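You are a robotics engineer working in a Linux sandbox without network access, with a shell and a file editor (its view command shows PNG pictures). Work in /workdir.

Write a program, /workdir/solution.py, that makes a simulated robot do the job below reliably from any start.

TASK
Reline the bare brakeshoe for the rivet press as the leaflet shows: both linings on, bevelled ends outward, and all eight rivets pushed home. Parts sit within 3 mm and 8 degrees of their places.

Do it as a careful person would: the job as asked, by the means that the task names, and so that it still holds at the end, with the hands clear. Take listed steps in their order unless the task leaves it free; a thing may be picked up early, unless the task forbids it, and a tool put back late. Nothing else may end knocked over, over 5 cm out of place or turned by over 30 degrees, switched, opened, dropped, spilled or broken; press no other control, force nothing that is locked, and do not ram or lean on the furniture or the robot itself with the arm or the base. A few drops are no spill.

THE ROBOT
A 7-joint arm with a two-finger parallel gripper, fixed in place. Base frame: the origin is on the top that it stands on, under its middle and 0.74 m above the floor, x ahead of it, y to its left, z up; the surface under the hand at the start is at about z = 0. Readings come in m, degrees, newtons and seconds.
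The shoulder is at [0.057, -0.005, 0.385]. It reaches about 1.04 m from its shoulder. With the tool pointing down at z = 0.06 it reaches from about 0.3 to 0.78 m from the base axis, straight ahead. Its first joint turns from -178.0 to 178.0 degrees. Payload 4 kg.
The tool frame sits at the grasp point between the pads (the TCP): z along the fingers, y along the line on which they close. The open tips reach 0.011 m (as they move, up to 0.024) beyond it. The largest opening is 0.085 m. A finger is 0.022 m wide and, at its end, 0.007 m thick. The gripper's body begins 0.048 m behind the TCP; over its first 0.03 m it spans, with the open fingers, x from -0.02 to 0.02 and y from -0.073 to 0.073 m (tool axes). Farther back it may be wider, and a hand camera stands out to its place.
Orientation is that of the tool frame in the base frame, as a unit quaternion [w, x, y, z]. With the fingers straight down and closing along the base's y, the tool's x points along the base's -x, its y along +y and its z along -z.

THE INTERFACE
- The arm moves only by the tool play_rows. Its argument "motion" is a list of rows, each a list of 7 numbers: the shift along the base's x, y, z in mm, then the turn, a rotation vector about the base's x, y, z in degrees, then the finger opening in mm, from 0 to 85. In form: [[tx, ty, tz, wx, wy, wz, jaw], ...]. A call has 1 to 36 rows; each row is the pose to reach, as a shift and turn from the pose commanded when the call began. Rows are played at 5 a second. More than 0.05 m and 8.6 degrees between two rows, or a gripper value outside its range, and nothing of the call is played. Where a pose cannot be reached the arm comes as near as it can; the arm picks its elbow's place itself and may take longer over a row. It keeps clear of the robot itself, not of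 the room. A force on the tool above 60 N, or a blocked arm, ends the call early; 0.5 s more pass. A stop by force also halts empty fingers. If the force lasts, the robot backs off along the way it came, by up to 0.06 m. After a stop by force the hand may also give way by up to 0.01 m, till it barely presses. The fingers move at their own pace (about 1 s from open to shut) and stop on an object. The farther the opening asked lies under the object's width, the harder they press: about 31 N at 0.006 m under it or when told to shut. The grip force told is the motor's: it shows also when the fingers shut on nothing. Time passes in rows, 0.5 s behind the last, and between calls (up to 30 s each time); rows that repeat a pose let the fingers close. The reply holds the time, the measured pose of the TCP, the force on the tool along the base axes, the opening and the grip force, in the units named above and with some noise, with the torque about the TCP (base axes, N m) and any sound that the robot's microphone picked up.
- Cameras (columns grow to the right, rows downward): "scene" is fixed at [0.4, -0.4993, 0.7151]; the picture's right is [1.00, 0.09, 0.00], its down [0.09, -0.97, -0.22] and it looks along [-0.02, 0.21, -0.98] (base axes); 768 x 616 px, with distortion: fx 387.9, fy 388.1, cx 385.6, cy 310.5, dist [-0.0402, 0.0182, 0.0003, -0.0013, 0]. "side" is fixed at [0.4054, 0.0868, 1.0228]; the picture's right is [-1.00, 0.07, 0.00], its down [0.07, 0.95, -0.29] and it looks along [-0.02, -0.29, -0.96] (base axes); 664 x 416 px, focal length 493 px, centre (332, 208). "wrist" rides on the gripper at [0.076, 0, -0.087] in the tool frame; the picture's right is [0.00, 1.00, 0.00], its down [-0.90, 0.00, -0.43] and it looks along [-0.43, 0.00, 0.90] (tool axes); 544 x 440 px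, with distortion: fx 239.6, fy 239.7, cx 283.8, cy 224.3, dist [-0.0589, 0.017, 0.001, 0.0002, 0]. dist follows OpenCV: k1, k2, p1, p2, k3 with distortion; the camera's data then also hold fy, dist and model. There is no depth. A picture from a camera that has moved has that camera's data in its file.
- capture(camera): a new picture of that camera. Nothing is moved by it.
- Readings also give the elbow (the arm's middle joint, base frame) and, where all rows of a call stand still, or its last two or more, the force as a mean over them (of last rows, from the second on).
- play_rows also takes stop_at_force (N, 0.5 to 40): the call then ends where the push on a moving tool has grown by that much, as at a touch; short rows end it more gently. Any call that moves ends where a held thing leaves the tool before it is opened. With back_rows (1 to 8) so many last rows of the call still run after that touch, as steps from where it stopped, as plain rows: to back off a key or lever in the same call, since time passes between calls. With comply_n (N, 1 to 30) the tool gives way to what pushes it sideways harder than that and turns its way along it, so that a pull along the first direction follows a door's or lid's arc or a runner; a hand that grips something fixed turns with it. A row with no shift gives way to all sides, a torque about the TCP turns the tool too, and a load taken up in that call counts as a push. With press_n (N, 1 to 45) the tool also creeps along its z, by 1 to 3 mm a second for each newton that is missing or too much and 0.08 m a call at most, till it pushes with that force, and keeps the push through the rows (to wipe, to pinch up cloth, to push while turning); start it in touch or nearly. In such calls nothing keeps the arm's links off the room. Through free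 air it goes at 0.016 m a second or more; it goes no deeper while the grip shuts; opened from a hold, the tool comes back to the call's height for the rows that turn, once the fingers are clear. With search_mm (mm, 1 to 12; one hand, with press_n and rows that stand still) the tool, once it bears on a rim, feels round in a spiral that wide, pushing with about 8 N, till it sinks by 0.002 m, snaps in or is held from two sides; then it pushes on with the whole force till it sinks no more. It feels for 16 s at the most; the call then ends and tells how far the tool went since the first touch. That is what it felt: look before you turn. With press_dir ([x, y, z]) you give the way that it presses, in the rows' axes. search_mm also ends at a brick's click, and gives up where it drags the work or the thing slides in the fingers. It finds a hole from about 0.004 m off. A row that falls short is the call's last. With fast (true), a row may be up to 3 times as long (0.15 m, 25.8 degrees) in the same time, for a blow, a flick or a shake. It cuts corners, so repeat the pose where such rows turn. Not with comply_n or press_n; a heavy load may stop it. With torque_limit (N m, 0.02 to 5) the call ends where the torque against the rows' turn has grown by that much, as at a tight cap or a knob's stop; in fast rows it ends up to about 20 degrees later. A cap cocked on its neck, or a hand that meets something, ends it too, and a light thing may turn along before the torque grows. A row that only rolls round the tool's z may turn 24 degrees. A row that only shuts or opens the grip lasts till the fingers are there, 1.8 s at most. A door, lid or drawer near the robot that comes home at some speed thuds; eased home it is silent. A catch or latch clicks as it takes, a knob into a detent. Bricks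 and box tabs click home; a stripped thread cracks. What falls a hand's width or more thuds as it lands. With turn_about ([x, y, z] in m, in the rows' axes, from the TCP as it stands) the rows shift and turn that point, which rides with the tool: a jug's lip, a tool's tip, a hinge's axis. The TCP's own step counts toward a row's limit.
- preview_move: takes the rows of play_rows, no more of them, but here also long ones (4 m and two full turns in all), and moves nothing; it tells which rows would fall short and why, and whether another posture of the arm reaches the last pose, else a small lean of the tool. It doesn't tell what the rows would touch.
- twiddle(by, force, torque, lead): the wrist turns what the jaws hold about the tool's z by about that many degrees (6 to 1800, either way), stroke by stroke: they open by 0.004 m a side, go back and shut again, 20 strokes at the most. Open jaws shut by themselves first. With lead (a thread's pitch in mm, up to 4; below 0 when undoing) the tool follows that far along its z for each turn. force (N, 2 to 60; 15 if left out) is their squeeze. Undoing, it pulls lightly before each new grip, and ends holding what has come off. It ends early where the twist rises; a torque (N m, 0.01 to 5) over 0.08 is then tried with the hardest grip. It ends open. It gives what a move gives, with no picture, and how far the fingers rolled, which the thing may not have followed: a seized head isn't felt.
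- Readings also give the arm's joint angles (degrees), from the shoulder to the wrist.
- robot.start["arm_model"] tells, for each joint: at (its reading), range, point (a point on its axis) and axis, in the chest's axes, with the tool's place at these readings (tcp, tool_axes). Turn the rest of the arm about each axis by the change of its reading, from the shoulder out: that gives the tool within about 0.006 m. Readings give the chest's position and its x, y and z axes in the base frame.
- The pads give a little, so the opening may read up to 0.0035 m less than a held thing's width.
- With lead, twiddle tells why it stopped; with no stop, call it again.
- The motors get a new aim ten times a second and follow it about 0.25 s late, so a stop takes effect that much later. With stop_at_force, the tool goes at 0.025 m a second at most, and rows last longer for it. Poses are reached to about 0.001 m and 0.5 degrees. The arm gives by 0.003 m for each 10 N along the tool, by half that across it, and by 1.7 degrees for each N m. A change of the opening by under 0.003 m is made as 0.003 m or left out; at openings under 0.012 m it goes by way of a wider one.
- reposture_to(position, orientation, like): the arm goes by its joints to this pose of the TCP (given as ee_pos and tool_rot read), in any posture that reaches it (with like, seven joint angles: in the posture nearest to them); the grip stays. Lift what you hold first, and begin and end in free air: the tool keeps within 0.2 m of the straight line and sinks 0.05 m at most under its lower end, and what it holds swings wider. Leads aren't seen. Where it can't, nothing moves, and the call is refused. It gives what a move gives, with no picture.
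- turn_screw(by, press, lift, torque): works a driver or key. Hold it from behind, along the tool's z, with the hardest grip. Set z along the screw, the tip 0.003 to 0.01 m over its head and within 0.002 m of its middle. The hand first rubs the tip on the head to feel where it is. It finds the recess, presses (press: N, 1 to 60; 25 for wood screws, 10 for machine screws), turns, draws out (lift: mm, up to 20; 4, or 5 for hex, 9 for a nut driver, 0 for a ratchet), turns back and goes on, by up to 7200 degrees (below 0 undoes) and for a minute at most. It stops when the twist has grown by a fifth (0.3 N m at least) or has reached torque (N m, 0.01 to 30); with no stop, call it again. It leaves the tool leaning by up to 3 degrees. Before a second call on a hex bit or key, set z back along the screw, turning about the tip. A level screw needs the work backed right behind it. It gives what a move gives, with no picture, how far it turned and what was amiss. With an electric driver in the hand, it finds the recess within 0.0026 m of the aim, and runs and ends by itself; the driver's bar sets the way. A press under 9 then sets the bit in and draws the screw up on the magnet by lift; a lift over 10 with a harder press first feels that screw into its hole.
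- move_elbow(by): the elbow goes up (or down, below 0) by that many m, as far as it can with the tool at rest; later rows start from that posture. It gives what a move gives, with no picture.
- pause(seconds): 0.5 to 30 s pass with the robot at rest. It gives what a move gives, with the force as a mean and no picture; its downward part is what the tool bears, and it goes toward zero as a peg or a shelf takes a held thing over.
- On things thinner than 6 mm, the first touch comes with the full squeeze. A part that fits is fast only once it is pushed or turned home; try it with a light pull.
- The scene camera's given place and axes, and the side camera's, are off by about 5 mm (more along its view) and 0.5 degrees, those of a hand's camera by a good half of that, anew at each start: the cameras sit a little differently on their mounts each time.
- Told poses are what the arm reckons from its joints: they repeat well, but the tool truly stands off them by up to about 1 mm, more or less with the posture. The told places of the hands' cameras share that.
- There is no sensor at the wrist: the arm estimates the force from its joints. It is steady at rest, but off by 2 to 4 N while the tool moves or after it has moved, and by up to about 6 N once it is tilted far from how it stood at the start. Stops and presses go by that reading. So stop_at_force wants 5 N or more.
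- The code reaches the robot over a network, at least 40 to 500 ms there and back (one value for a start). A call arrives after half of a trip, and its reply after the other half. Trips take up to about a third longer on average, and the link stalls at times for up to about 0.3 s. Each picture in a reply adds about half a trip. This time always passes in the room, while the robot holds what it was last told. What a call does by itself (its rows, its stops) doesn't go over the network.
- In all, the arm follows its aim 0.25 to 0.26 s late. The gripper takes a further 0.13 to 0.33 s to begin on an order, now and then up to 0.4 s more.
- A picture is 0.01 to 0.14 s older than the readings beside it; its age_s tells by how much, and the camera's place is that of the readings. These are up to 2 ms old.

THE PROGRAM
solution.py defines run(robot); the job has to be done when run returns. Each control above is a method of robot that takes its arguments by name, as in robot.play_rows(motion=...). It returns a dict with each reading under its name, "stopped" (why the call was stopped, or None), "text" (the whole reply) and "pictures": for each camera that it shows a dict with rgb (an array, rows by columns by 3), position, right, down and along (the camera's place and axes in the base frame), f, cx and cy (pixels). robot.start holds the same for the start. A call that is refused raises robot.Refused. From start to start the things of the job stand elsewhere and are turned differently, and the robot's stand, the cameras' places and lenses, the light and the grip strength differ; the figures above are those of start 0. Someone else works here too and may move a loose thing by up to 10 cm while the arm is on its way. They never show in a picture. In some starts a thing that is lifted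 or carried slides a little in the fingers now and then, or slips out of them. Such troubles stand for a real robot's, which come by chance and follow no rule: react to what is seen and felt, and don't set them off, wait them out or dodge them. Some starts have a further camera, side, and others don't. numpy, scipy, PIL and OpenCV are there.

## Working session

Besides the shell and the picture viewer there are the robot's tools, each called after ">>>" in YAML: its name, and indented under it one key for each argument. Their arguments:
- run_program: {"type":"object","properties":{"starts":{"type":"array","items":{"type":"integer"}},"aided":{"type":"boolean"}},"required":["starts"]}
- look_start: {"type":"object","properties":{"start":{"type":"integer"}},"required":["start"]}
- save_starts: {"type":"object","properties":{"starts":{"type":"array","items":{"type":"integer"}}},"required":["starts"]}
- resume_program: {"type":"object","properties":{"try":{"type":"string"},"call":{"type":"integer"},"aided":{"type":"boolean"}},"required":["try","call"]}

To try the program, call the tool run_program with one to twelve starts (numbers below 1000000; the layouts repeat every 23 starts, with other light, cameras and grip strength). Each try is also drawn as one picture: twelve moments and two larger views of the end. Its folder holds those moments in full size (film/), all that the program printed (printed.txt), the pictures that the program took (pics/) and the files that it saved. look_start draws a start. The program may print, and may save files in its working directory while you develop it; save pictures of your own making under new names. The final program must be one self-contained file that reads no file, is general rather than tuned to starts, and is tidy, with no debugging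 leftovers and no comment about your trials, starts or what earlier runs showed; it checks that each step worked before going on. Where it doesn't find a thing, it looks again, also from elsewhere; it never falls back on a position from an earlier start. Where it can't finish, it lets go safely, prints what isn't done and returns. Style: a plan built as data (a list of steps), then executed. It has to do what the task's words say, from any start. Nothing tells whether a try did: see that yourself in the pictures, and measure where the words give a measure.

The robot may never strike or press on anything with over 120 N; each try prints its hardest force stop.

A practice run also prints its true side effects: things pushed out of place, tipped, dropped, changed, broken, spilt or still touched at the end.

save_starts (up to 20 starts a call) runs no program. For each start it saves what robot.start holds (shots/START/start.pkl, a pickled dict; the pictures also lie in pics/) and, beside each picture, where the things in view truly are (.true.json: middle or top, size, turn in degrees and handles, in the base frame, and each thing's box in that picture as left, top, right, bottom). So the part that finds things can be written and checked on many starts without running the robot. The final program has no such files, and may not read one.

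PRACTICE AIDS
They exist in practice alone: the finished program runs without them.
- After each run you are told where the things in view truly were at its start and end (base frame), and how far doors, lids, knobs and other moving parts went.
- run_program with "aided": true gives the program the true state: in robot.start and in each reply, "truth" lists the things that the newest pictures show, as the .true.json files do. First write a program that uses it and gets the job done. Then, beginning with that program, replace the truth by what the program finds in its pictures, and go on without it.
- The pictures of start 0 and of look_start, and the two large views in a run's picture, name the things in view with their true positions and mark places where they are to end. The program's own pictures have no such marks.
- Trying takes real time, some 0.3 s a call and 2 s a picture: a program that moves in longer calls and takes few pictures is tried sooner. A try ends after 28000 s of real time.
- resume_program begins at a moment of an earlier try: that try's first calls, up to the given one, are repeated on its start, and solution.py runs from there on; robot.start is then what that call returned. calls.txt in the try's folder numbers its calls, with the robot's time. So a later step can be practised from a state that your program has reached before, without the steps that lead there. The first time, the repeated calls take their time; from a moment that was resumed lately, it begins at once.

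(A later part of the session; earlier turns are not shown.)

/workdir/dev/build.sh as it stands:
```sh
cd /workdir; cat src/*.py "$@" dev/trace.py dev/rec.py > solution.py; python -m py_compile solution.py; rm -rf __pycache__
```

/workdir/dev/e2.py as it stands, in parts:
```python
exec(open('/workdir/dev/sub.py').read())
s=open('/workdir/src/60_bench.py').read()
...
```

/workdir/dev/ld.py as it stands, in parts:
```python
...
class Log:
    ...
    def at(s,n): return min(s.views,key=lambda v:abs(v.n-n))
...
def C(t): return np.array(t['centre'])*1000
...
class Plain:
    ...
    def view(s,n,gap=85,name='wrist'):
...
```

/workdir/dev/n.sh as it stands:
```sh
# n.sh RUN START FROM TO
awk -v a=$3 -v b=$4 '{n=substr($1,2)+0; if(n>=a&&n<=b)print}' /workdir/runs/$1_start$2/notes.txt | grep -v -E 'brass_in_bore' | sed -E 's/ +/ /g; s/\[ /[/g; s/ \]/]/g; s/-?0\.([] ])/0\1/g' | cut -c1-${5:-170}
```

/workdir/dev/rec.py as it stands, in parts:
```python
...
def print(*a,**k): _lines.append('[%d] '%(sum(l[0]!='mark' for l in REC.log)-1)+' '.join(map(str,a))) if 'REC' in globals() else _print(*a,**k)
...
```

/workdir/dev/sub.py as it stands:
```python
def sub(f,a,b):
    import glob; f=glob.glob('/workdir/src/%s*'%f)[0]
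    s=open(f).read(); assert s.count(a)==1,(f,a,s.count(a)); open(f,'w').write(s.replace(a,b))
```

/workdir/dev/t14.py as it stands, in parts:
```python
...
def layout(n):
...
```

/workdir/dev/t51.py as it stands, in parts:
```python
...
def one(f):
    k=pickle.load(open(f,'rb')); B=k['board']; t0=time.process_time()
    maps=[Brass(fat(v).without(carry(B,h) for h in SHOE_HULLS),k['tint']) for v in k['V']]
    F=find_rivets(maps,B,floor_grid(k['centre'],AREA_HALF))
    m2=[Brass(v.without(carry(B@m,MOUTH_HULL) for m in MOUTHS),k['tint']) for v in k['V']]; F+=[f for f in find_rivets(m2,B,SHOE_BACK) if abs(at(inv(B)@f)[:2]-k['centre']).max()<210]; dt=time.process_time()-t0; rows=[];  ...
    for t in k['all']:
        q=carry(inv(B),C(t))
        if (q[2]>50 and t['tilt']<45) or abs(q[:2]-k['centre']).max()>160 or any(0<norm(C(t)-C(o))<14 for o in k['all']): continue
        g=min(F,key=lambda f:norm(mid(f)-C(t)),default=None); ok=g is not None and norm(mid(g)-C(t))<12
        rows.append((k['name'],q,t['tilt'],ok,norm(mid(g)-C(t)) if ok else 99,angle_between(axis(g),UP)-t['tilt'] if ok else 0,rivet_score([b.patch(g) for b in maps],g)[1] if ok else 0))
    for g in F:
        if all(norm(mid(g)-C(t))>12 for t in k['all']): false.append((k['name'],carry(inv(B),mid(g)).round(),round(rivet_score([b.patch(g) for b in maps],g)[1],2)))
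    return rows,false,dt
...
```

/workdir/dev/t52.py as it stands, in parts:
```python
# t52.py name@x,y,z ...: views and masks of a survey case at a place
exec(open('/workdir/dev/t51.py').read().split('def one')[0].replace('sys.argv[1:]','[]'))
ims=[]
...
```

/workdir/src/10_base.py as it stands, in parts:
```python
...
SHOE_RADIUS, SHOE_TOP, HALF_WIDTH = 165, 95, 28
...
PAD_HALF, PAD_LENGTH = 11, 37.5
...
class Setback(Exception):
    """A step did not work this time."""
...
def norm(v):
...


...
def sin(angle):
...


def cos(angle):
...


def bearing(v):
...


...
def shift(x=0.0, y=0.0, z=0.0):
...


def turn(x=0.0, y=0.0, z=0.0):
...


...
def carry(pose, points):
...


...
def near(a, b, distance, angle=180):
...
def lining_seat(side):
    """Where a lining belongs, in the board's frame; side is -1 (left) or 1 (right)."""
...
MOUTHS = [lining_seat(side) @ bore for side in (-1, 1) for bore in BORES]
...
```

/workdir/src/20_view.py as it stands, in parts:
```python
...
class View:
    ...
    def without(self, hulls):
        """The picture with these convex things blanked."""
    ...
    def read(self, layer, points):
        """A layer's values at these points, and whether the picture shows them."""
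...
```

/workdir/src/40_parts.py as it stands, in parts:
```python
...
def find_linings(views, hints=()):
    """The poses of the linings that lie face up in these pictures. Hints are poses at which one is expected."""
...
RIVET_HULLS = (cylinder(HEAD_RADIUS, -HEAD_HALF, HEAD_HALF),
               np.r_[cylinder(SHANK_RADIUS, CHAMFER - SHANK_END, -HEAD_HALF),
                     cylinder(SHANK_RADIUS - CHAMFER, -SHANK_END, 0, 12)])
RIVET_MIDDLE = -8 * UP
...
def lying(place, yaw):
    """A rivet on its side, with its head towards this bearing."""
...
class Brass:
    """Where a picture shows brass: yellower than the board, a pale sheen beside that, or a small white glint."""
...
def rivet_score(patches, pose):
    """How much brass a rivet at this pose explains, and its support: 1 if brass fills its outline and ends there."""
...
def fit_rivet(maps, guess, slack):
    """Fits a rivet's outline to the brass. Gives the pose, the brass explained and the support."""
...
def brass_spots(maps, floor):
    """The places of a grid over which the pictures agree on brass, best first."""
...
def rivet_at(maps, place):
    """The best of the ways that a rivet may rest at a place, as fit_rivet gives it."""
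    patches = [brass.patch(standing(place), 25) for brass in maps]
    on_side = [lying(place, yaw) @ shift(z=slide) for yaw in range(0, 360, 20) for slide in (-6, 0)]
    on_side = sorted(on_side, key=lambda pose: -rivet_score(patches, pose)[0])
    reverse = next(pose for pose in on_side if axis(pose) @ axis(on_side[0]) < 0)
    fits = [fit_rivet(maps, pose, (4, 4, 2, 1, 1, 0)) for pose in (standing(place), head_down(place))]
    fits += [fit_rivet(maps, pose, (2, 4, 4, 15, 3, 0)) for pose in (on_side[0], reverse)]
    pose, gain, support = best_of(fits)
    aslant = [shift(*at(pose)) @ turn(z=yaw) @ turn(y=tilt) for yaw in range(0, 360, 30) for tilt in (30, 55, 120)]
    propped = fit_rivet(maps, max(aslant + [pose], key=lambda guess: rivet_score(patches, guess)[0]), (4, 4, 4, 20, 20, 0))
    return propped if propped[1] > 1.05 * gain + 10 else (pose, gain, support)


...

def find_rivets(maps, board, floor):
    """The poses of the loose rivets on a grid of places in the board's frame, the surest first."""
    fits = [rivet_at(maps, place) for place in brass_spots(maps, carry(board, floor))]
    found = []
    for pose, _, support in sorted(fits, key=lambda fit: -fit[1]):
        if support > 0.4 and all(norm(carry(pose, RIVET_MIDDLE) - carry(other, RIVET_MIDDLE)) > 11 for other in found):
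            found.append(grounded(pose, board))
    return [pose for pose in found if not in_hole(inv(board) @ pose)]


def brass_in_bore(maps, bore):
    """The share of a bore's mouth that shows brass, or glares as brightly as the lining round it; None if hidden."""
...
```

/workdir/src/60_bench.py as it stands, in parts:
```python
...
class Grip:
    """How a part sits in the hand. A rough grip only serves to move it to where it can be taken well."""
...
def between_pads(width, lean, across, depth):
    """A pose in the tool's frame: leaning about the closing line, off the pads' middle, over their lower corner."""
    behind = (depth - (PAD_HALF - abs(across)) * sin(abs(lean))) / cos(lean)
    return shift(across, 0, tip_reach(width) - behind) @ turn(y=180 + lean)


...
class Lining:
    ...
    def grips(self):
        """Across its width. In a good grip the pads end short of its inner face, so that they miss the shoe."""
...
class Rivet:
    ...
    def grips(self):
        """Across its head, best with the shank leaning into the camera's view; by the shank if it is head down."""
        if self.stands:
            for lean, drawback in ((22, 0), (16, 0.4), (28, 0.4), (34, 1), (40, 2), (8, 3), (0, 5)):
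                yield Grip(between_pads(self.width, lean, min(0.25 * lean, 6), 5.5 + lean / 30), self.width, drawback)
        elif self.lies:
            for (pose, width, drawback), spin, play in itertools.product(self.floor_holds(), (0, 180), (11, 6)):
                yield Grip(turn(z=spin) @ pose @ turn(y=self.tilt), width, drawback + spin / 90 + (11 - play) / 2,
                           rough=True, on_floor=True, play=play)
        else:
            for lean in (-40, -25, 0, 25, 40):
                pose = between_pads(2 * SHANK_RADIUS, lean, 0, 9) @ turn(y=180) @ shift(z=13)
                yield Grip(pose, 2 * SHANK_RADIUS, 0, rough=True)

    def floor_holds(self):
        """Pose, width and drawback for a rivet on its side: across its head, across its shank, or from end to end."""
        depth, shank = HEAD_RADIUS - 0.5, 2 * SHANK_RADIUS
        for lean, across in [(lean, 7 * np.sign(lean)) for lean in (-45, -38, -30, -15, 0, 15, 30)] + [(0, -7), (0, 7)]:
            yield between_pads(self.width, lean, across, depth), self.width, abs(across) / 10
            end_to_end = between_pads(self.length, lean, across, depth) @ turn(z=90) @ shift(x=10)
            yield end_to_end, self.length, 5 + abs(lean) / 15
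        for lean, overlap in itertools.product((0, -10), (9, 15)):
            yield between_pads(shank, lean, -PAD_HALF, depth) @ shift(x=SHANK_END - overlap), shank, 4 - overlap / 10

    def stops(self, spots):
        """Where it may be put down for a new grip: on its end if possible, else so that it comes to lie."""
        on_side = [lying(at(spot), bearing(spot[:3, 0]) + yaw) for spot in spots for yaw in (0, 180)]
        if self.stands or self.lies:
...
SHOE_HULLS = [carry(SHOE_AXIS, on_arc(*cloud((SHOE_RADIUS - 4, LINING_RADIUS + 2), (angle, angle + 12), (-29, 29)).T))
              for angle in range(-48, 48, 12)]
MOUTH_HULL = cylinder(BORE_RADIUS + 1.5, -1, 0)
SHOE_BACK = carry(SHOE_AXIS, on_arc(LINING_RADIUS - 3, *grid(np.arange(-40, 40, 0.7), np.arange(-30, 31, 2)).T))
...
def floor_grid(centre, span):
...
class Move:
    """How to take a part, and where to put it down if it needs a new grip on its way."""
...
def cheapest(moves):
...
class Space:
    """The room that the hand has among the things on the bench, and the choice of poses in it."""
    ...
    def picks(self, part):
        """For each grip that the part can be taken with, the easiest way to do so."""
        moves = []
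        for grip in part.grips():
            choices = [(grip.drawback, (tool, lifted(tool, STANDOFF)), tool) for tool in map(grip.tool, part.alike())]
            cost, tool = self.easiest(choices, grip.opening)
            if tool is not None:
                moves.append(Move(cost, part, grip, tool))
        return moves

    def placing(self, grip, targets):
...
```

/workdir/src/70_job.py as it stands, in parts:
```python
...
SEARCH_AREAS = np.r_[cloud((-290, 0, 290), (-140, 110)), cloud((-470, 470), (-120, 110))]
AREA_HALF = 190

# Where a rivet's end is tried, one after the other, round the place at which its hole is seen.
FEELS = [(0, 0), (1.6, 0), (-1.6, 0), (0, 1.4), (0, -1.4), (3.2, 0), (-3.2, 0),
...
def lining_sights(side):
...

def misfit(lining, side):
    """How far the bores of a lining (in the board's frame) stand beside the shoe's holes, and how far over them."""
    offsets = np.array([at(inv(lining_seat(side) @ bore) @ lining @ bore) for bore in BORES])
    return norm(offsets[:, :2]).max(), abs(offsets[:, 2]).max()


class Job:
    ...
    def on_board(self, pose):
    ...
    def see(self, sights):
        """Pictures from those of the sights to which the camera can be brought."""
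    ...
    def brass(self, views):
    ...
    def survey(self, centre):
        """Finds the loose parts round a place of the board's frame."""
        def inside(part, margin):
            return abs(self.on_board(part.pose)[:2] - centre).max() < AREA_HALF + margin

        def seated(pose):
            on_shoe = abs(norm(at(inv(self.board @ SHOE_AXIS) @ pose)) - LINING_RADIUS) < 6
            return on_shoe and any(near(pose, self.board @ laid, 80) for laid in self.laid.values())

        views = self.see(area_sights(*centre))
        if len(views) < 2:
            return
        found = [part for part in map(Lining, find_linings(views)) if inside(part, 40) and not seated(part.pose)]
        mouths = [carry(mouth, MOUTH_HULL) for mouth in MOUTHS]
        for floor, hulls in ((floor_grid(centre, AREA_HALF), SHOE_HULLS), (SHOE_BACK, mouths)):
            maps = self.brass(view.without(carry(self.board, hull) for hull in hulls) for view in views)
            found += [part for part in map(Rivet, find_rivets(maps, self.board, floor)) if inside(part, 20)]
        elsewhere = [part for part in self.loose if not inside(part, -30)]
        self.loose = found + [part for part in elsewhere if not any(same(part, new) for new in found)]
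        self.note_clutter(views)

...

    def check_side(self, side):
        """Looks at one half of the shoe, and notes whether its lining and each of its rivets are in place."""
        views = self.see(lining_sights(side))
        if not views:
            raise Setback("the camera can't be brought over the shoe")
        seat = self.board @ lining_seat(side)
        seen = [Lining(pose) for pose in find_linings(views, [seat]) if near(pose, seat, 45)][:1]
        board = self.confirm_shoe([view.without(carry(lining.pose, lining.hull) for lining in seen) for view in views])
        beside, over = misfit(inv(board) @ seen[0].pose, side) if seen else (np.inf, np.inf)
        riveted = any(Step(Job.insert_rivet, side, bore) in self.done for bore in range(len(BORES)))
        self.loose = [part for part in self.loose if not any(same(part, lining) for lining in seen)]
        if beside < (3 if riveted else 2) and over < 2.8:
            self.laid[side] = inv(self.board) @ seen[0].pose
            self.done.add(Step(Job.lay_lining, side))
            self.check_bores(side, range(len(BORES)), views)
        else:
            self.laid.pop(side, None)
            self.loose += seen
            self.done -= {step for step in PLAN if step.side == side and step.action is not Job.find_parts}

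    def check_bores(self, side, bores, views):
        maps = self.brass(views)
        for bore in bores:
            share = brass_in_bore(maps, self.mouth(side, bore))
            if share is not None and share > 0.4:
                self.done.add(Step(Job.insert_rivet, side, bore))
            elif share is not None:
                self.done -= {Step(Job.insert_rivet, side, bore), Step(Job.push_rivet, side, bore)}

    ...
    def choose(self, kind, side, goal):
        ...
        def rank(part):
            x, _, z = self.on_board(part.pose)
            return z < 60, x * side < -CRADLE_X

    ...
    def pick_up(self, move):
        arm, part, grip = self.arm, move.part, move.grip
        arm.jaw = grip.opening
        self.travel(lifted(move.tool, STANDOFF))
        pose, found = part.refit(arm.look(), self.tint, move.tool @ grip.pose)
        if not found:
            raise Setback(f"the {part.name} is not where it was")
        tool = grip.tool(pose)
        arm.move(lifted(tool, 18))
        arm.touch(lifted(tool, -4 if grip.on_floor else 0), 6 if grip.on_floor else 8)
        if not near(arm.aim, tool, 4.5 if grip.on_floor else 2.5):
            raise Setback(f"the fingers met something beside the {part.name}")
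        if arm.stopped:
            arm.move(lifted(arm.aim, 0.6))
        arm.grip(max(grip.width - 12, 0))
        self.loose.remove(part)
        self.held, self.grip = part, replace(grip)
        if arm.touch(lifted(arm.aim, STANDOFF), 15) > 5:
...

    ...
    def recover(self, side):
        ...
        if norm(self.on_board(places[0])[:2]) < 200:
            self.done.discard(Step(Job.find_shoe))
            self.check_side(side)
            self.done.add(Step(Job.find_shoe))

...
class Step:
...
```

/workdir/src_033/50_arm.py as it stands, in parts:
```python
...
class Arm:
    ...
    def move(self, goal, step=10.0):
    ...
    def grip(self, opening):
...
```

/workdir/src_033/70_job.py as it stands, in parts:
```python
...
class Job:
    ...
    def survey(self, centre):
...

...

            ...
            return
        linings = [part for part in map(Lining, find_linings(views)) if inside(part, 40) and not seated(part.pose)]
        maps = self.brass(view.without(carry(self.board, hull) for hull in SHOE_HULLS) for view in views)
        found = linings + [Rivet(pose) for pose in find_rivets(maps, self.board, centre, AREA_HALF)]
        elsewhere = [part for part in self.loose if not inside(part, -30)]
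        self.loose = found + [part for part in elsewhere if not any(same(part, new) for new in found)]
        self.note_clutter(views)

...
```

View /workdir/view/a.png

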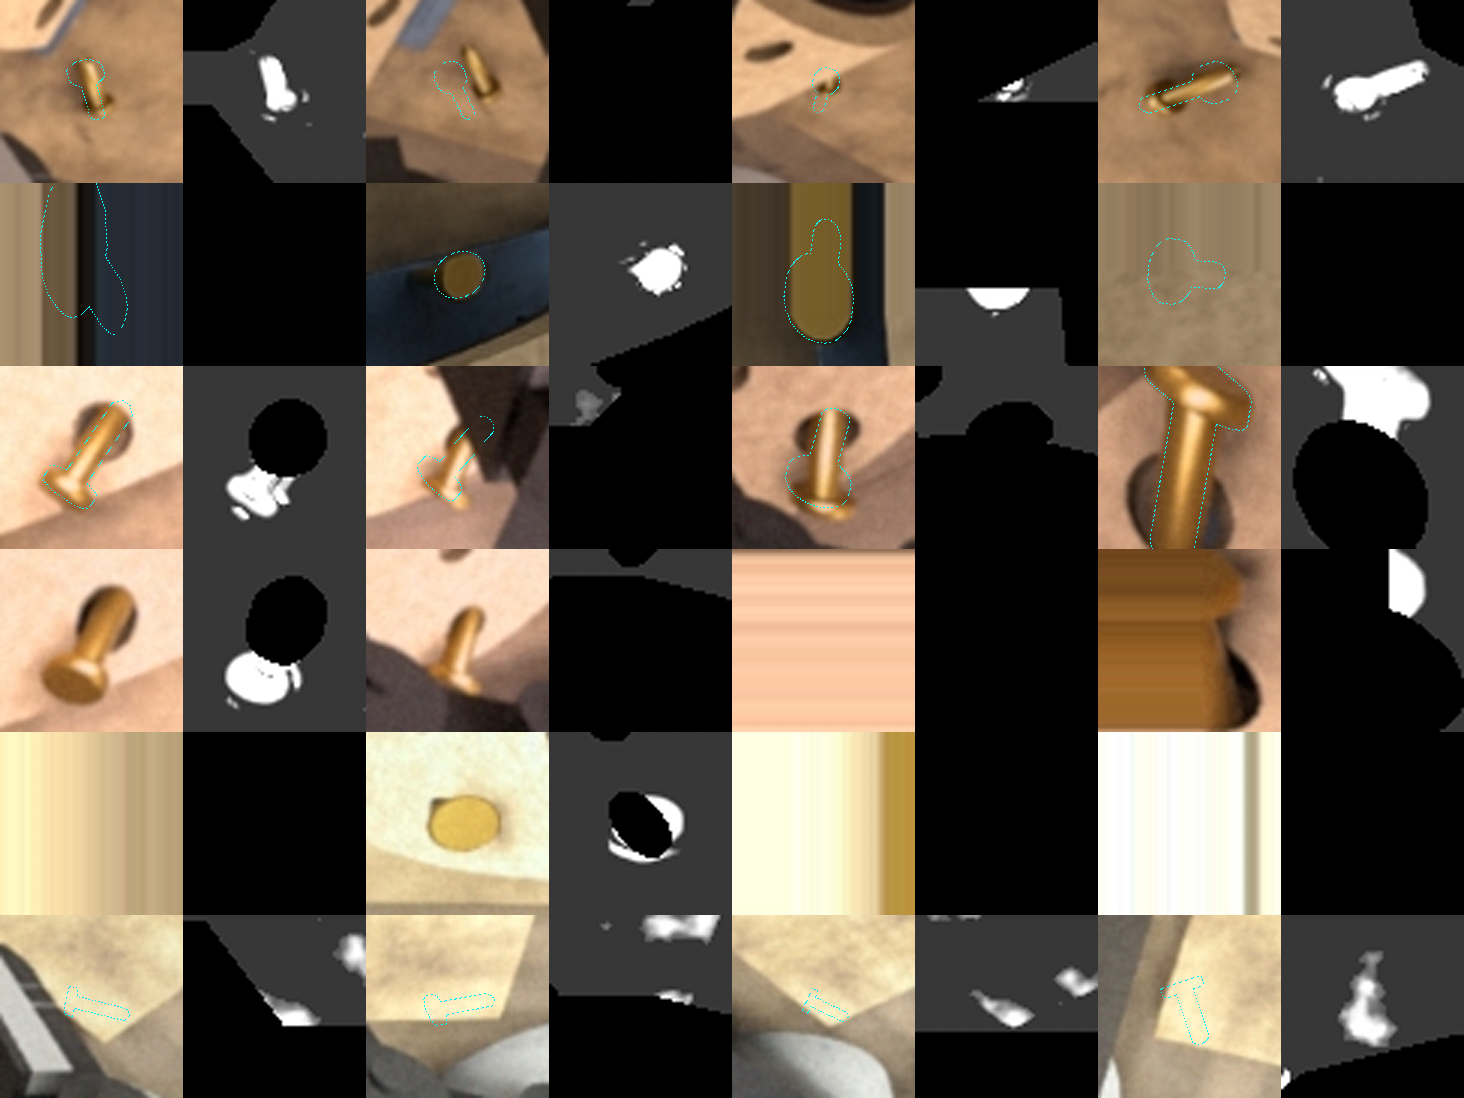

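```bash
cd /workdir && cat > /tmp/e.py <<'E'
exec(open('/workdir/dev/sub.py').read())
sub(40,'''    propped = fit_rivet(maps, max(aslant + [pose], key=lambda guess: rivet_score(patches, guess)[0]), (4, 4, 4, 20, 20, 0))
    return propped if propped[1] > 1.05 * gain + 10 else (pose, gain, support)
''','''    likeliest = max(aslant + [pose], key=lambda guess: rivet_score(patches, guess)[0])
    propped = fit_rivet(maps, likeliest, (4, 4, 4, 20, 20, 0))
    return propped if propped[1] > 1.05 * gain + 10 and propped[2] > 0.55 else (pose, gain, support)
''')
sub(40,'''def find_rivets(maps, board, floor):
    """The poses of the loose rivets on a grid of places in the board's frame, the surest first."""
    fits = [rivet_at(maps, place) for place in brass_spots(maps, carry(board, floor))]
''','''def find_rivets(maps, board, places):
    """The poses of the loose rivets at these places, the surest first."""
    fits = [rivet_at(maps, place) for place in places]
''')
sub(70,'''        found = [part for part in map(Lining, find_linings(views)) if inside(part, 40) and not seated(part.pose)]
        mouths = [carry(mouth, MOUTH_HULL) for mouth in MOUTHS]
        for floor, hulls in ((floor_grid(centre, AREA_HALF), SHOE_HULLS), (SHOE_BACK, mouths)):
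            maps = self.brass(view.without(carry(self.board, hull) for hull in hulls) for view in views)
            found += [part for part in map(Rivet, find_rivets(maps, self.board, floor)) if inside(part, 20)]
''','''        linings = [part for part in map(Lining, find_linings(views)) if inside(part, 40) and not seated(part.pose)]
        maps = self.brass(view.without(carry(self.board, hull) for hull in SHOE_HULLS) for view in views)
        spots = brass_spots(maps, carry(self.board, floor_grid(centre, AREA_HALF)))
        found = linings + [Rivet(pose) for pose in find_rivets(maps, self.board, spots)]
''')
sub(70,'''    def check_side(self, side):''','''    def find_strays(self, side):
        """Finds the rivets that have come to rest on one half of the shoe."""
        views = self.see(stray_sights(side))
        mouths = [carry(self.board @ mouth, MOUTH_HULL) for mouth in MOUTHS]
        self.loose = [part for part in self.loose if isinstance(part, Lining) or at(part.pose)[2] < ON_SHOE]
        if views:
            spots = brass_spots(self.brass(view.without(mouths) for view in views), carry(self.board, SHOE_BACK))
            self.loose += map(Rivet, find_rivets(self.brass(views), self.board, spots))

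    def check_side(self, side):''')
sub(70,'''def misfit(''','''def stray_sights(side):
    return [((35 * side, 0, 100), 190, way, slant) for way, slant in ((90, 35), (-90, 35), (90 - 90 * side, 45))]


def misfit(''')
sub(70,'AREA_HALF = 190\n','AREA_HALF = 190\nON_SHOE = 60\n')
sub(70,'return z < 60,','return z < ON_SHOE,')
sub(70,'''        maps = self.brass(views)
        for bore in bores:
            share = brass_in_bore(maps, self.mouth(side, bore))
''','''        maps, strays = self.brass(views), [part.pose for part in self.loose if isinstance(part, Rivet)]
        for bore in bores:
            mouth = self.mouth(side, bore)
            blocked = any(norm(carry(stray, RIVET_MIDDLE) - at(mouth)) < 16 for stray in strays)
            share = 0 if blocked else brass_in_bore(maps, mouth)
''')
sub(70,'''            self.done.discard(Step(Job.find_shoe))
''','''            self.find_strays(side)
            self.done.discard(Step(Job.find_shoe))
''')
sub(70,'arm.grip(max(grip.width - 12, 0))','arm.grip(part.width - 12)')
sub(60,'''                yield Grip(between_pads(self.width, lean, min(0.25 * lean, 6), 5.5 + lean / 30), self.width, drawback)
''','''                pose = between_pads(self.width, lean, min(0.25 * lean, 6), 5.5 + lean / 30)
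                yield Grip(pose, self.width, drawback, rough=self.tilt > 15)
''')
sub(60,'''        """Pose, width and drawback for a rivet on its side: across its head, across its shank, or from end to end."""''',
'''        """Pose, width and drawback for a rivet on its side: across its head or shank, from end to end, or askew."""''')
sub(60,'''shank, 4 - overlap / 10
''','''shank, 4 - overlap / 10
        for skew, lean, across in itertools.product((-60, -30, 30, 60), (-30, -15, 0, 15), (-9, 9)):
            askew = between_pads(self.length, lean, across, depth) @ turn(z=skew) @ shift(x=8)
            yield askew, self.length * sin(abs(skew)) + 8 * cos(skew), 8
''')
E
python /tmp/e.py
python - <<'E'
import re
s=open('/workdir/dev/t51.py').read()
s=re.sub(r"F=find_rivets\(maps,B,floor_grid.*?<210\];","F=find_rivets(maps,B,brass_spots(maps,carry(B,floor_grid(k['centre'],AREA_HALF))));",s,flags=re.S).replace("if (q[2]>50 and t['tilt']<45) or","if q[2]>50 or")
open('/workdir/dev/t51.py','w').write(s)
E
cat dev/t14.py | head -30
cat > dev/t54.py <<'E'
exec(open('/workdir/dev/ld.py').read())
K=pickle.load(open('/tmp/strays033.pkl','rb'))
for k in K:
    B=k['board']; V=k['W']; mouths=[carry(B@m,MOUTH_HULL) for m in MOUTHS]
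    if not V: continue
    S=brass_spots([Brass(v.without(mouths),k['tint']) for v in V],carry(B,SHOE_BACK)); F=find_rivets([Brass(v,k['tint']) for v in V],B,S)
    if C(k['new'])[2]>60 or len(F)>1: 
      for f in F:
        r=Rivet(f); P=Space(B,[],[],0).picks(r); m=cheapest(P)
        print(k['name'],len(S),carry(f,(0,0,-10))-C(k['new']),k['new']['tilt'],round(r.tilt),len(P),m and 'w%d cost %.1f'%(m.grip.width,m.cost))
E
OMP_NUM_THREADS=1 python dev/t54.py
```

```text
# coverage of the planner for lying rivets and displaced linings
exec(open('/workdir/dev/ld.py').read())
import json
L=Log(SURV[1]); cloth=carry(inv(L.board),cloth_points(L.tagged('shoe')+L.tagged('survey'),L.board))
def layout(n):
    T={}
    for f in glob.glob('shots/%d/pics/*.true.json'%n):
        j=json.load(open(f)); j=j if isinstance(j,list) else j.get('things')
        for t in j:
            if 'centre' in t: T[(t['name'],tuple(t['centre']))]=t
    T=list(T.values()); g=lambda k:[t for t in T if k in t['name']]
    s=g('brakeshoe')[0]; B=shift(*C(s)[:2])@turn(z=s['yaw']); lf=g('leaflet')
    P=shift(*C(lf[0])[:2])@turn(z=lf[0]['yaw'])@shift(y=-95) if lf else B@shift(y=210)
    return B,g,carry(P,np.r_[on_leaflet(np.linspace(-210,210,54),np.arange(0,60,8)),on_leaflet(np.linspace(-210,210,22),np.linspace(70,305,13))]),P
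def rgoal(B,sd): return lambda grip:spun(B@lining_seat(sd)@BORES[1]@shift(z=SHANK_END-10))*bool(protrusion(grip)>10.5 and not grip.rough)
def code(m): return '-' if not m else 'D' if m.stop is None else 's' if getattr(m.stop,'stands',1) else 'w' if m.grip.width>20 else 'l'
if __name__=='__main__':
  for n in range(22):
    B,g,leaf,P=layout(n); out=[]
    for t in g('rivet'):
        if t['tilt']>45:
            c=C(t); q=carry(inv(B),c); S=Space(B,[leaf,carry(B,cloth)],[],0)
            out.append((q[:2].round().tolist(),''.join(code(S.plan(Rivet(B@lying((q[0],q[1],floor_height(q)),y)),rgoal(B,np.sign(q[0])),2)) for y in range(0,360,30))))
    print(n,at(inv(B))[:2].round(),round(bearing(B[:3,0])),'leaflet',at(inv(B)@P)[:2].round(),out,flush=True)
100/146 1 [-0.25 -1.43  0.26] 83 85 47 w12 cost 2.7
5053/83 1 [-0.61 -0.14 -0.61] 56 71 58 w12 cost 5.6
5053/341 2 [-0.9   0.38 -0.41] 78 81 34 w12 cost 4.8
5053/341 2 [-2.4  70.72  3.69] 78 67 152 w12 cost 4.5
5053/374 2 [-65.22 136.24  85.1 ] 81 80 44 w12 cost 4.6
5053/374 2 [-64.71 206.92  86.93] 81 54 158 w12 cost 4.1
5059/85 1 [-0.66 -0.2   0.92] 78 83 37 w23 cost 8.3
5087/273 2 [-0.61 -0.08  0.48] 57 70 67 w5 cost 7.0
```

```bash
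cd /workdir && cat > /tmp/e.py <<'E'
exec(open('/workdir/dev/sub.py').read())
sub(70,'''            self.loose += map(Rivet, find_rivets(self.brass(views), self.board, spots))
''','''            poses = find_rivets(self.brass(views), self.board, spots)
            self.loose += [Rivet(pose) for pose in poses if abs(self.on_board(pose)[1]) < HALF_WIDTH + 8]
''')
E
python /tmp/e.py
cat > dev/t55.py <<'E'
# grips for rivets that touch a wall
exec(open('/workdir/dev/t14.py').read().split("if __name__")[0])
from multiprocessing import Pool
B,g,leaf,P=layout(int(sys.argv[1])); S=Space(B,[leaf,carry(B,cloth)],[],0); H=np.vstack(RIVET_HULLS)
walls={'side+ 60':((60,44.6,12),(0,1)),'side- 60':((60,-44.6,12),(0,-1)),'side-120':((-120,-44.6,12),(0,-1)),'chock- ':((0,-53,12),(0,-1)),'end chock':((158,0,12),(1,0)),'end 33':((-150,33,12),(-1,0)),
 'plate':((60,24,24),(0,1)),'board-y':((200,-100,0),(0,-1)),'board-y0':((0,-100,0),(0,-1)),'board-x':((-360,40,0),(-1,0)),'board+x':((360,40,0),(1,0)),'ring':((-225,45,12),(1,0)),'ring in':((-245,45,12),(-1,0)),'leaflet':((-100,180,12),(0,-1))}
def one(a):
    (p,n),yaw=a; n=np.r_[n,0]; pose=lying(p,yaw+bearing(n)); pose=shift(*n*-((carry(pose,H)-p)@n).min())@pose
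    m=cheapest(S.picks(Rivet(B@pose)))
    return '-' if not m else {12:'h',5:'s',23:'e'}.get(m.grip.width,'k')
with Pool(2) as PP:
    for nm,w in walls.items(): print('%-10s'%nm,''.join(PP.map(one,[(w,y) for y in range(0,360,15)])))
E
for n in 1 8; do OMP_NUM_THREADS=1 python dev/t55.py $n > /tmp/o$n; done; paste /tmp/o1 /tmp/o8
```

```text
side+ 60   hhkkk-ekkkkssskkk-e-kkkh	side+ 60   hhkkk-ekkkkssskkk-e-kkkh
side- 60   hhkkk-e-kkkssskkkke-kkhh	side- 60   hhkkk-e-kkkssskkkke-kkhh
side-120   hhhkk-ekkssssskkk-e-khhh	side-120   hhhkk-ekkssssskkk-e-khhh
chock-     hhhkk-ekkkssssskkke-khhh	chock-     hhhkk-ekkkssssskkke-khhh
end chock  hhhhk-ekkssssssskke-khhh	end chock  hhhhk-ekkksssssskke-kkhh
end 33     hhkke-kksssssskk-ekkkhhh	end 33     hhkke-kksssssskk-ekkkhhh
plate      hhk---e-----s---------kh	plate      hhk---e-----s---------kh
board-y    hh------kkkk-kkkk-----hh	board-y    hh------kkkk-kkkk------h
board-y0   hhhhk-eksssssssskke-khhh	board-y0   hhhhk-eksssssssskke-khhh
board-x    hhhhk-e-kssssskkk-e-khhh	board-x    hhhhk-e-ssssssskk-e-khhh
board+x    hhhhk-ekkssssssskke-khhh	board+x    hhhh----ssssssssske--hhh
ring       hhhhheeeesshhhsssseehhhh	ring       hhhhheeeesshhhsssseehhhh
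ring in    hhhhheeessshhhssseeehhhh	ring in    hhhhheeessshhhssseeehhhh
leaflet    hhhhhhhhhhhhhhhhhhhhhhhh	leaflet    hhhhhhhhhhhhhhhhhhhhhhhh
```

```bash
cd /workdir && cat > /tmp/e.py <<'E'
exec(open('/workdir/dev/sub.py').read())
sub(60,'''        for skew, lean, across in itertools.product((-60, -30, 30, 60), (-30, -15, 0, 15), (-9, 9)):
            askew = between_pads(self.length, lean, across, depth) @ turn(z=skew) @ shift(x=8)
            yield askew, self.length * sin(abs(skew)) + 8 * cos(skew), 8
''','''        for skew, lean, way in itertools.product((30, 55, 72, 81), (-45, -25, -5, 5, 25, 45), (-1, 1)):
            askew = between_pads(self.length, lean, 9 * np.sign(lean), depth) @ turn(z=way * skew) @ shift(x=9)
            yield askew, self.length * sin(skew) + 8 * cos(skew), 8
''')
sub(60,'''        """For each grip that the part can be taken with, the easiest way to do so."""''','''        """The easiest ways to take the part, each with another grip."""''')
sub(60,'''                moves.append(Move(cost, part, grip, tool))
        return moves
''','''                moves.append(Move(cost, part, grip, tool))
        return sorted(moves, key=lambda move: move.cost)[:200 if isinstance(part, Lining) else 40]
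''')
E
python /tmp/e.py
sed -i "s/'plate':((60,24,24),(0,1)),/'plate':((60,24,24),(0,1)),'plate30':((-90,-30,24),(0,-1)),'plate10':((40,10,24),(0,1)),/" dev/t55.py
time for n in 1 8; do OMP_NUM_THREADS=1 python dev/t55.py $n > /tmp/o$n; done; paste /tmp/o1 /tmp/o8
```

```text
side+ 60   hhk-kkek--ksssk-kke---kh	side+ 60   hhk-kkek--ksssk-kke---kh
side- 60   hhk---ekk-ksssk--kekk-hh	side- 60   hhk---ekk-ksssk--kekk-hh
side-120   hhhkkkekkssssskkkkekkhhh	side-120   hhhkkkekkssssskkkkekkhhh
chock-     hhh---ekkkssssskkke--hhh	chock-     hhh---ekk-ssssskkke--hhh
end chock  hhhhkkekkssssssskkekkhhh	end chock  hhhhkkekkksssssskkekkkhh
end 33     hhkkekkksssssskkkekk-hhh	end 33     hhkkekkksssssskkkekk-hhh
plate      hh----e-----s----------h	plate      hh----e-----s----------h
plate30    hhkkkkekkkksskkkkkkkhhhh	plate30    hhkkkkekkkksskkkkkkkhhhh
plate10    h-----------------------	plate10    h-----------------------
board-y    hhkkk--kkkkk-kkkkk--kkhh	board-y    hhkkk--kkkkk--kkkk--kkkh
board-y0   hhhhkkekssssssssskekkhhh	board-y0   hhhhkkekssssssssskekkhhh
board-x    hhhhk-ekkssssskkkke-khhh	board-x    hhhhk-ekssssssskkkekkhhh
board+x    hhhhkkekksssssssskekkhhh	board+x    hhhhk--kksssssssske-khhh
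ring       hhhhheeeesshhhsssseehhhh	ring       hhhhheeeesshhhsssseehhhh
ring in    hhhhheeessshhhssseeehhhh	ring in    hhhhheeessshhhssseeehhhh
leaflet    hhhhhhhhhhhhhhhhhhhhhhhh	leaflet    hhhhhhhhhhhhhhhhhhhhhhhh
real	2m0.148s
user	3m53.257s
sys	0m0.235s
```

```bash
cd /workdir && cat > /tmp/e.py <<'E'
exec(open('/workdir/dev/sub.py').read())
sub(60,'''        for skew, lean, way in itertools.product((30, 55, 72, 81), (-45, -25, -5, 5, 25, 45), (-1, 1)):
            askew = between_pads(self.length, lean, 9 * np.sign(lean), depth) @ turn(z=way * skew) @ shift(x=9)
''','''        pad_corners = (-50, -9), (-8, 9), (0, -9), (0, 9), (8, -9)
        for (lean, across), skew, way in itertools.product(pad_corners, range(20, 90, 15), (-1, 1)):
            askew = between_pads(self.length, lean, across, depth) @ turn(z=way * skew) @ shift(x=9)
''')
sub(60,"behind = (depth - (PAD_HALF - abs(across)) * sin(abs(lean))) / cos(lean)","behind = (depth - PAD_HALF * sin(abs(lean)) + across * sin(lean)) / cos(lean)")
E
python /tmp/e.py
time for n in 1 8; do OMP_NUM_THREADS=1 python dev/t55.py $n > /tmp/o$n; done; paste /tmp/o1 /tmp/o8
```

```text
side+ 60   hhkkkkekkkkssskkkkekkkkh	side+ 60   hhkkkkekkkkssskkkkekkkkh
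side- 60   hhkkkkekkkkssskkkkekkkhh	side- 60   hhkkkkekkkkssskkkkekkkhh
side-120   hhhkkkekkssssskkkkekkhhh	side-120   hhhkkkekkssssskkkkekkhhh
chock-     hhhkkkkkkksssskkkkekkhhh	chock-     hhhkkkkkkksssskkkkekkhhh
end chock  hhhhkkekkssssssskkekkhhh	end chock  hhhhkkekkksssssskkekkkhh
end 33     hhkkekkksssssskkkekkkhhh	end 33     hhkkekkksssssskkkekkkhhh
plate      hh----e--kkks----------h	plate      hh----e--kkks----------h
plate30    hhkkkkkkkkksskkkkkkkhhhh	plate30    hhkkkkkkkkksskkkkkkkhhhh
plate10    h-----------------------	plate10    h-----------------------
board-y    hh--------------------hh	board-y    hh---------------------h
board-y0   hhhhkkeksssssssskkekkhhh	board-y0   hhhhkkeksssssssskkekkhhh
board-x    hhhh--e--sssss----e--hhh	board-x    hhhh--e-sssssss---e--hhh
board+x    hhhhkkekkssssssskkekkhhh	board+x    hhhhkk-kkssssssskkekkhhh
ring       hhhhheeeesshhhsssseehhhh	ring       hhhhheeeesshhhsssseehhhh
ring in    hhhhheeessshhhssseeehhhh	ring in    hhhhheeessshhhssseeehhhh
leaflet    hhhhhhhhhhhhhhhhhhhhhhhh	leaflet    hhhhhhhhhhhhhhhhhhhhhhhh
real	2m7.475s
user	4m7.888s
sys	0m0.252s
```

```bash
cd /workdir && cat > /tmp/e.py <<'E'
exec(open('/workdir/dev/sub.py').read())
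sub(60,"pad_corners = (-50, -9), (-8, 9), (0, -9), (0, 9), (8, -9)","pad_corners = (-50, -9), (-25, -9), (-8, 9), (0, -9), (0, 9), (8, -9), (25, 9)")
sub(60,"        return sorted(moves, key=lambda move: move.cost)[:200 if isinstance(part, Lining) else 40]\n","        return moves\n")
sub(60,'''        """The easiest ways to take the part, each with another grip."""''','''        """For each grip that is not far worse than the best, the easiest way to take the part with it."""''')
sub(60,'''        for grip in part.grips():
''','''        for grip in sorted(part.grips(), key=lambda grip: grip.drawback):
            if moves and grip.drawback > cheapest(moves).cost + 5:
                break
''')
sub(70,'''        views = self.see(lining_sights(side))
        if not views:
            raise Setback("the camera can't be brought over the shoe")
        seat = self.board @ lining_seat(side)
        seen = [Lining(pose) for pose in find_linings(views, [seat]) if near(pose, seat, 45)][:1]
''','''        pictures = self.see(lining_sights(side))
        if not pictures:
            raise Setback("the camera can't be brought over the shoe")
        seat = self.board @ lining_seat(side)
        for views in [pictures] + [[view] for view in pictures]:
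            seen = [Lining(pose) for pose in find_linings(views, [seat]) if near(pose, seat, 45)][:1]
            if seen:
                break
''')
E
python /tmp/e.py; sh dev/n.sh 033 5021 83 240 150 | grep -v -E "travel>|touch|>grip" | head -50
```

```text
[83] DROPPED -1 0 [-46.4 -17.4 184.3]
[97] recover>survey [-46. -17.]: r[-254 66 34]0 r[-320 81 34]0 r[-309 119 34]0 l[264 -35 35]0 r[242 128 34]1 r[359 -3 34]1 r[345 109 34]1 r[384 63 6]8
[103] untwist>unwind [60 14. -2. 131. 2. 13. 79.]
[105] check_side>find_linings []
[105] confirm_shoe>fit_edges [0.6 0.1 0] [0 0 0] sup 0.51
[105] == STEP lay lining left t=161
[106] fetch>choose lining at [263.9 -34.6 35.1] tilt 1 cost 7.6 lam -35 w56 stop None j [51. 58. 0 137. 58. 25. 158.]
[110] refit>fit_lining [-1.4 -0.9 -0.7] [0.4 0 0.1] sup 0.81
[117] !! play_rows 187.4 stopped in row 17: the held thing left the tool; the commanded pose is now the measured one []
[117] lay lining left: stopped in row 17: the held thing left the tool; the commanded pose is now the measured one
[130] recover>survey [61. -65.]: l[-68 1 92]22 r[-254 66 34]0 r[-320 81 34]0 r[-309 119 34]0 r[242 128 34]1 r[359 -3 34]1 r[345 109 34]1 r[384 63 6]81
[137] check_side>find_linings ['[-0.1 -0.5 0.6] [-0.1 0.3 -0.1]']
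[137] confirm_shoe>fit_edges [0.2 0.6 0] [0 0 0] sup 0.78
[137] check_side>misfit 0.34 0.86
[137] == STEP drop rivet 2 left t=216
[141] refit>fit_rivet [1.5 0.1 0] [0 0 0] gain -362 sup -1.00
[141] drop rivet 2 left: the rivet is not where it was
[155] recover>survey [-321. 79.]: r[-321 10 18]78 r[-254 66 34]0 r[-268 -7 18]81 r[-309 119 34]0 r[242 128 34]1 r[359 -3 34]1 r[345 109 34]1 r[384 63 
[155] == STEP drop rivet 2 left t=243
[159] refit>fit_rivet [0.2 0.1 0] [0 0 0] gain 355 sup 0.97
[167] DROPPED -1 1 [-174.4 30 172.6]
[182] recover>survey [-174. 30]: r[-322 11 18]83 r[-255 66 34]0 r[-269 -6 18]82 r[-150 32 25]56 r[242 128 34]1 r[359 -3 34]1 r[345 109 34]1 r[384 63 6
[188] check_side>find_linings ['[-0.1 -0.1 0.7] [-0.1 0.1 0]']
[188] confirm_shoe>fit_edges [-0.1 0.2 0] [0 0 0.1] sup 0.77
[188] check_side>misfit 0.24 0.77
[188] == STEP drop rivet 3 left t=300
[192] refit>fit_rivet [0.4 -0.1 0] [0 0 0] gain 362 sup 0.99
[200] DROPPED -1 2 [-46.9 12.5 183.7]
[214] recover>survey [-47. 12.]: r[-111 65 18]81 r[-150 32 34]0 r[-251 -9 34]0 r[-322 11 18]83 r[-269 -6 18]82 r[242 128 34]1 r[359 -3 34]1 r[345 109 
[221] check_side>find_linings ['[0 -0.2 1.] [0 0.4 0.1]']
[221] confirm_shoe>fit_edges [0.3 0.3 0.1] [0 0 0] sup 0.71
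[221] check_side>misfit 0.58 1.19
[221] == STEP drop rivet 4 left t=350
[225] refit>fit_rivet [-2.3 1.9 0] [0 0 0] gain -217 sup -0.75
[225] drop rivet 4 left: the rivet is not where it was
[239] recover>survey [-252. -10]: r[-111 65 18]81 r[-321 11 18]83 r[-268 -7 18]83 r[-148 33 21]69 r[242 128 34]1 r[359 -3 34]1 r[345 109 34]1 r[384 63
[239] == STEP drop rivet 4 left t=375
[239] == STEP lay lining right t=375
```

```bash
cd /workdir && sed -i 's/^TRIES=4/TRIES=7/' dev/drops.py && sh dev/build.sh dev/drops.py && awk 'length>120{print FILENAME": "FNR}' src/*.py
```

```text
(no output)
```

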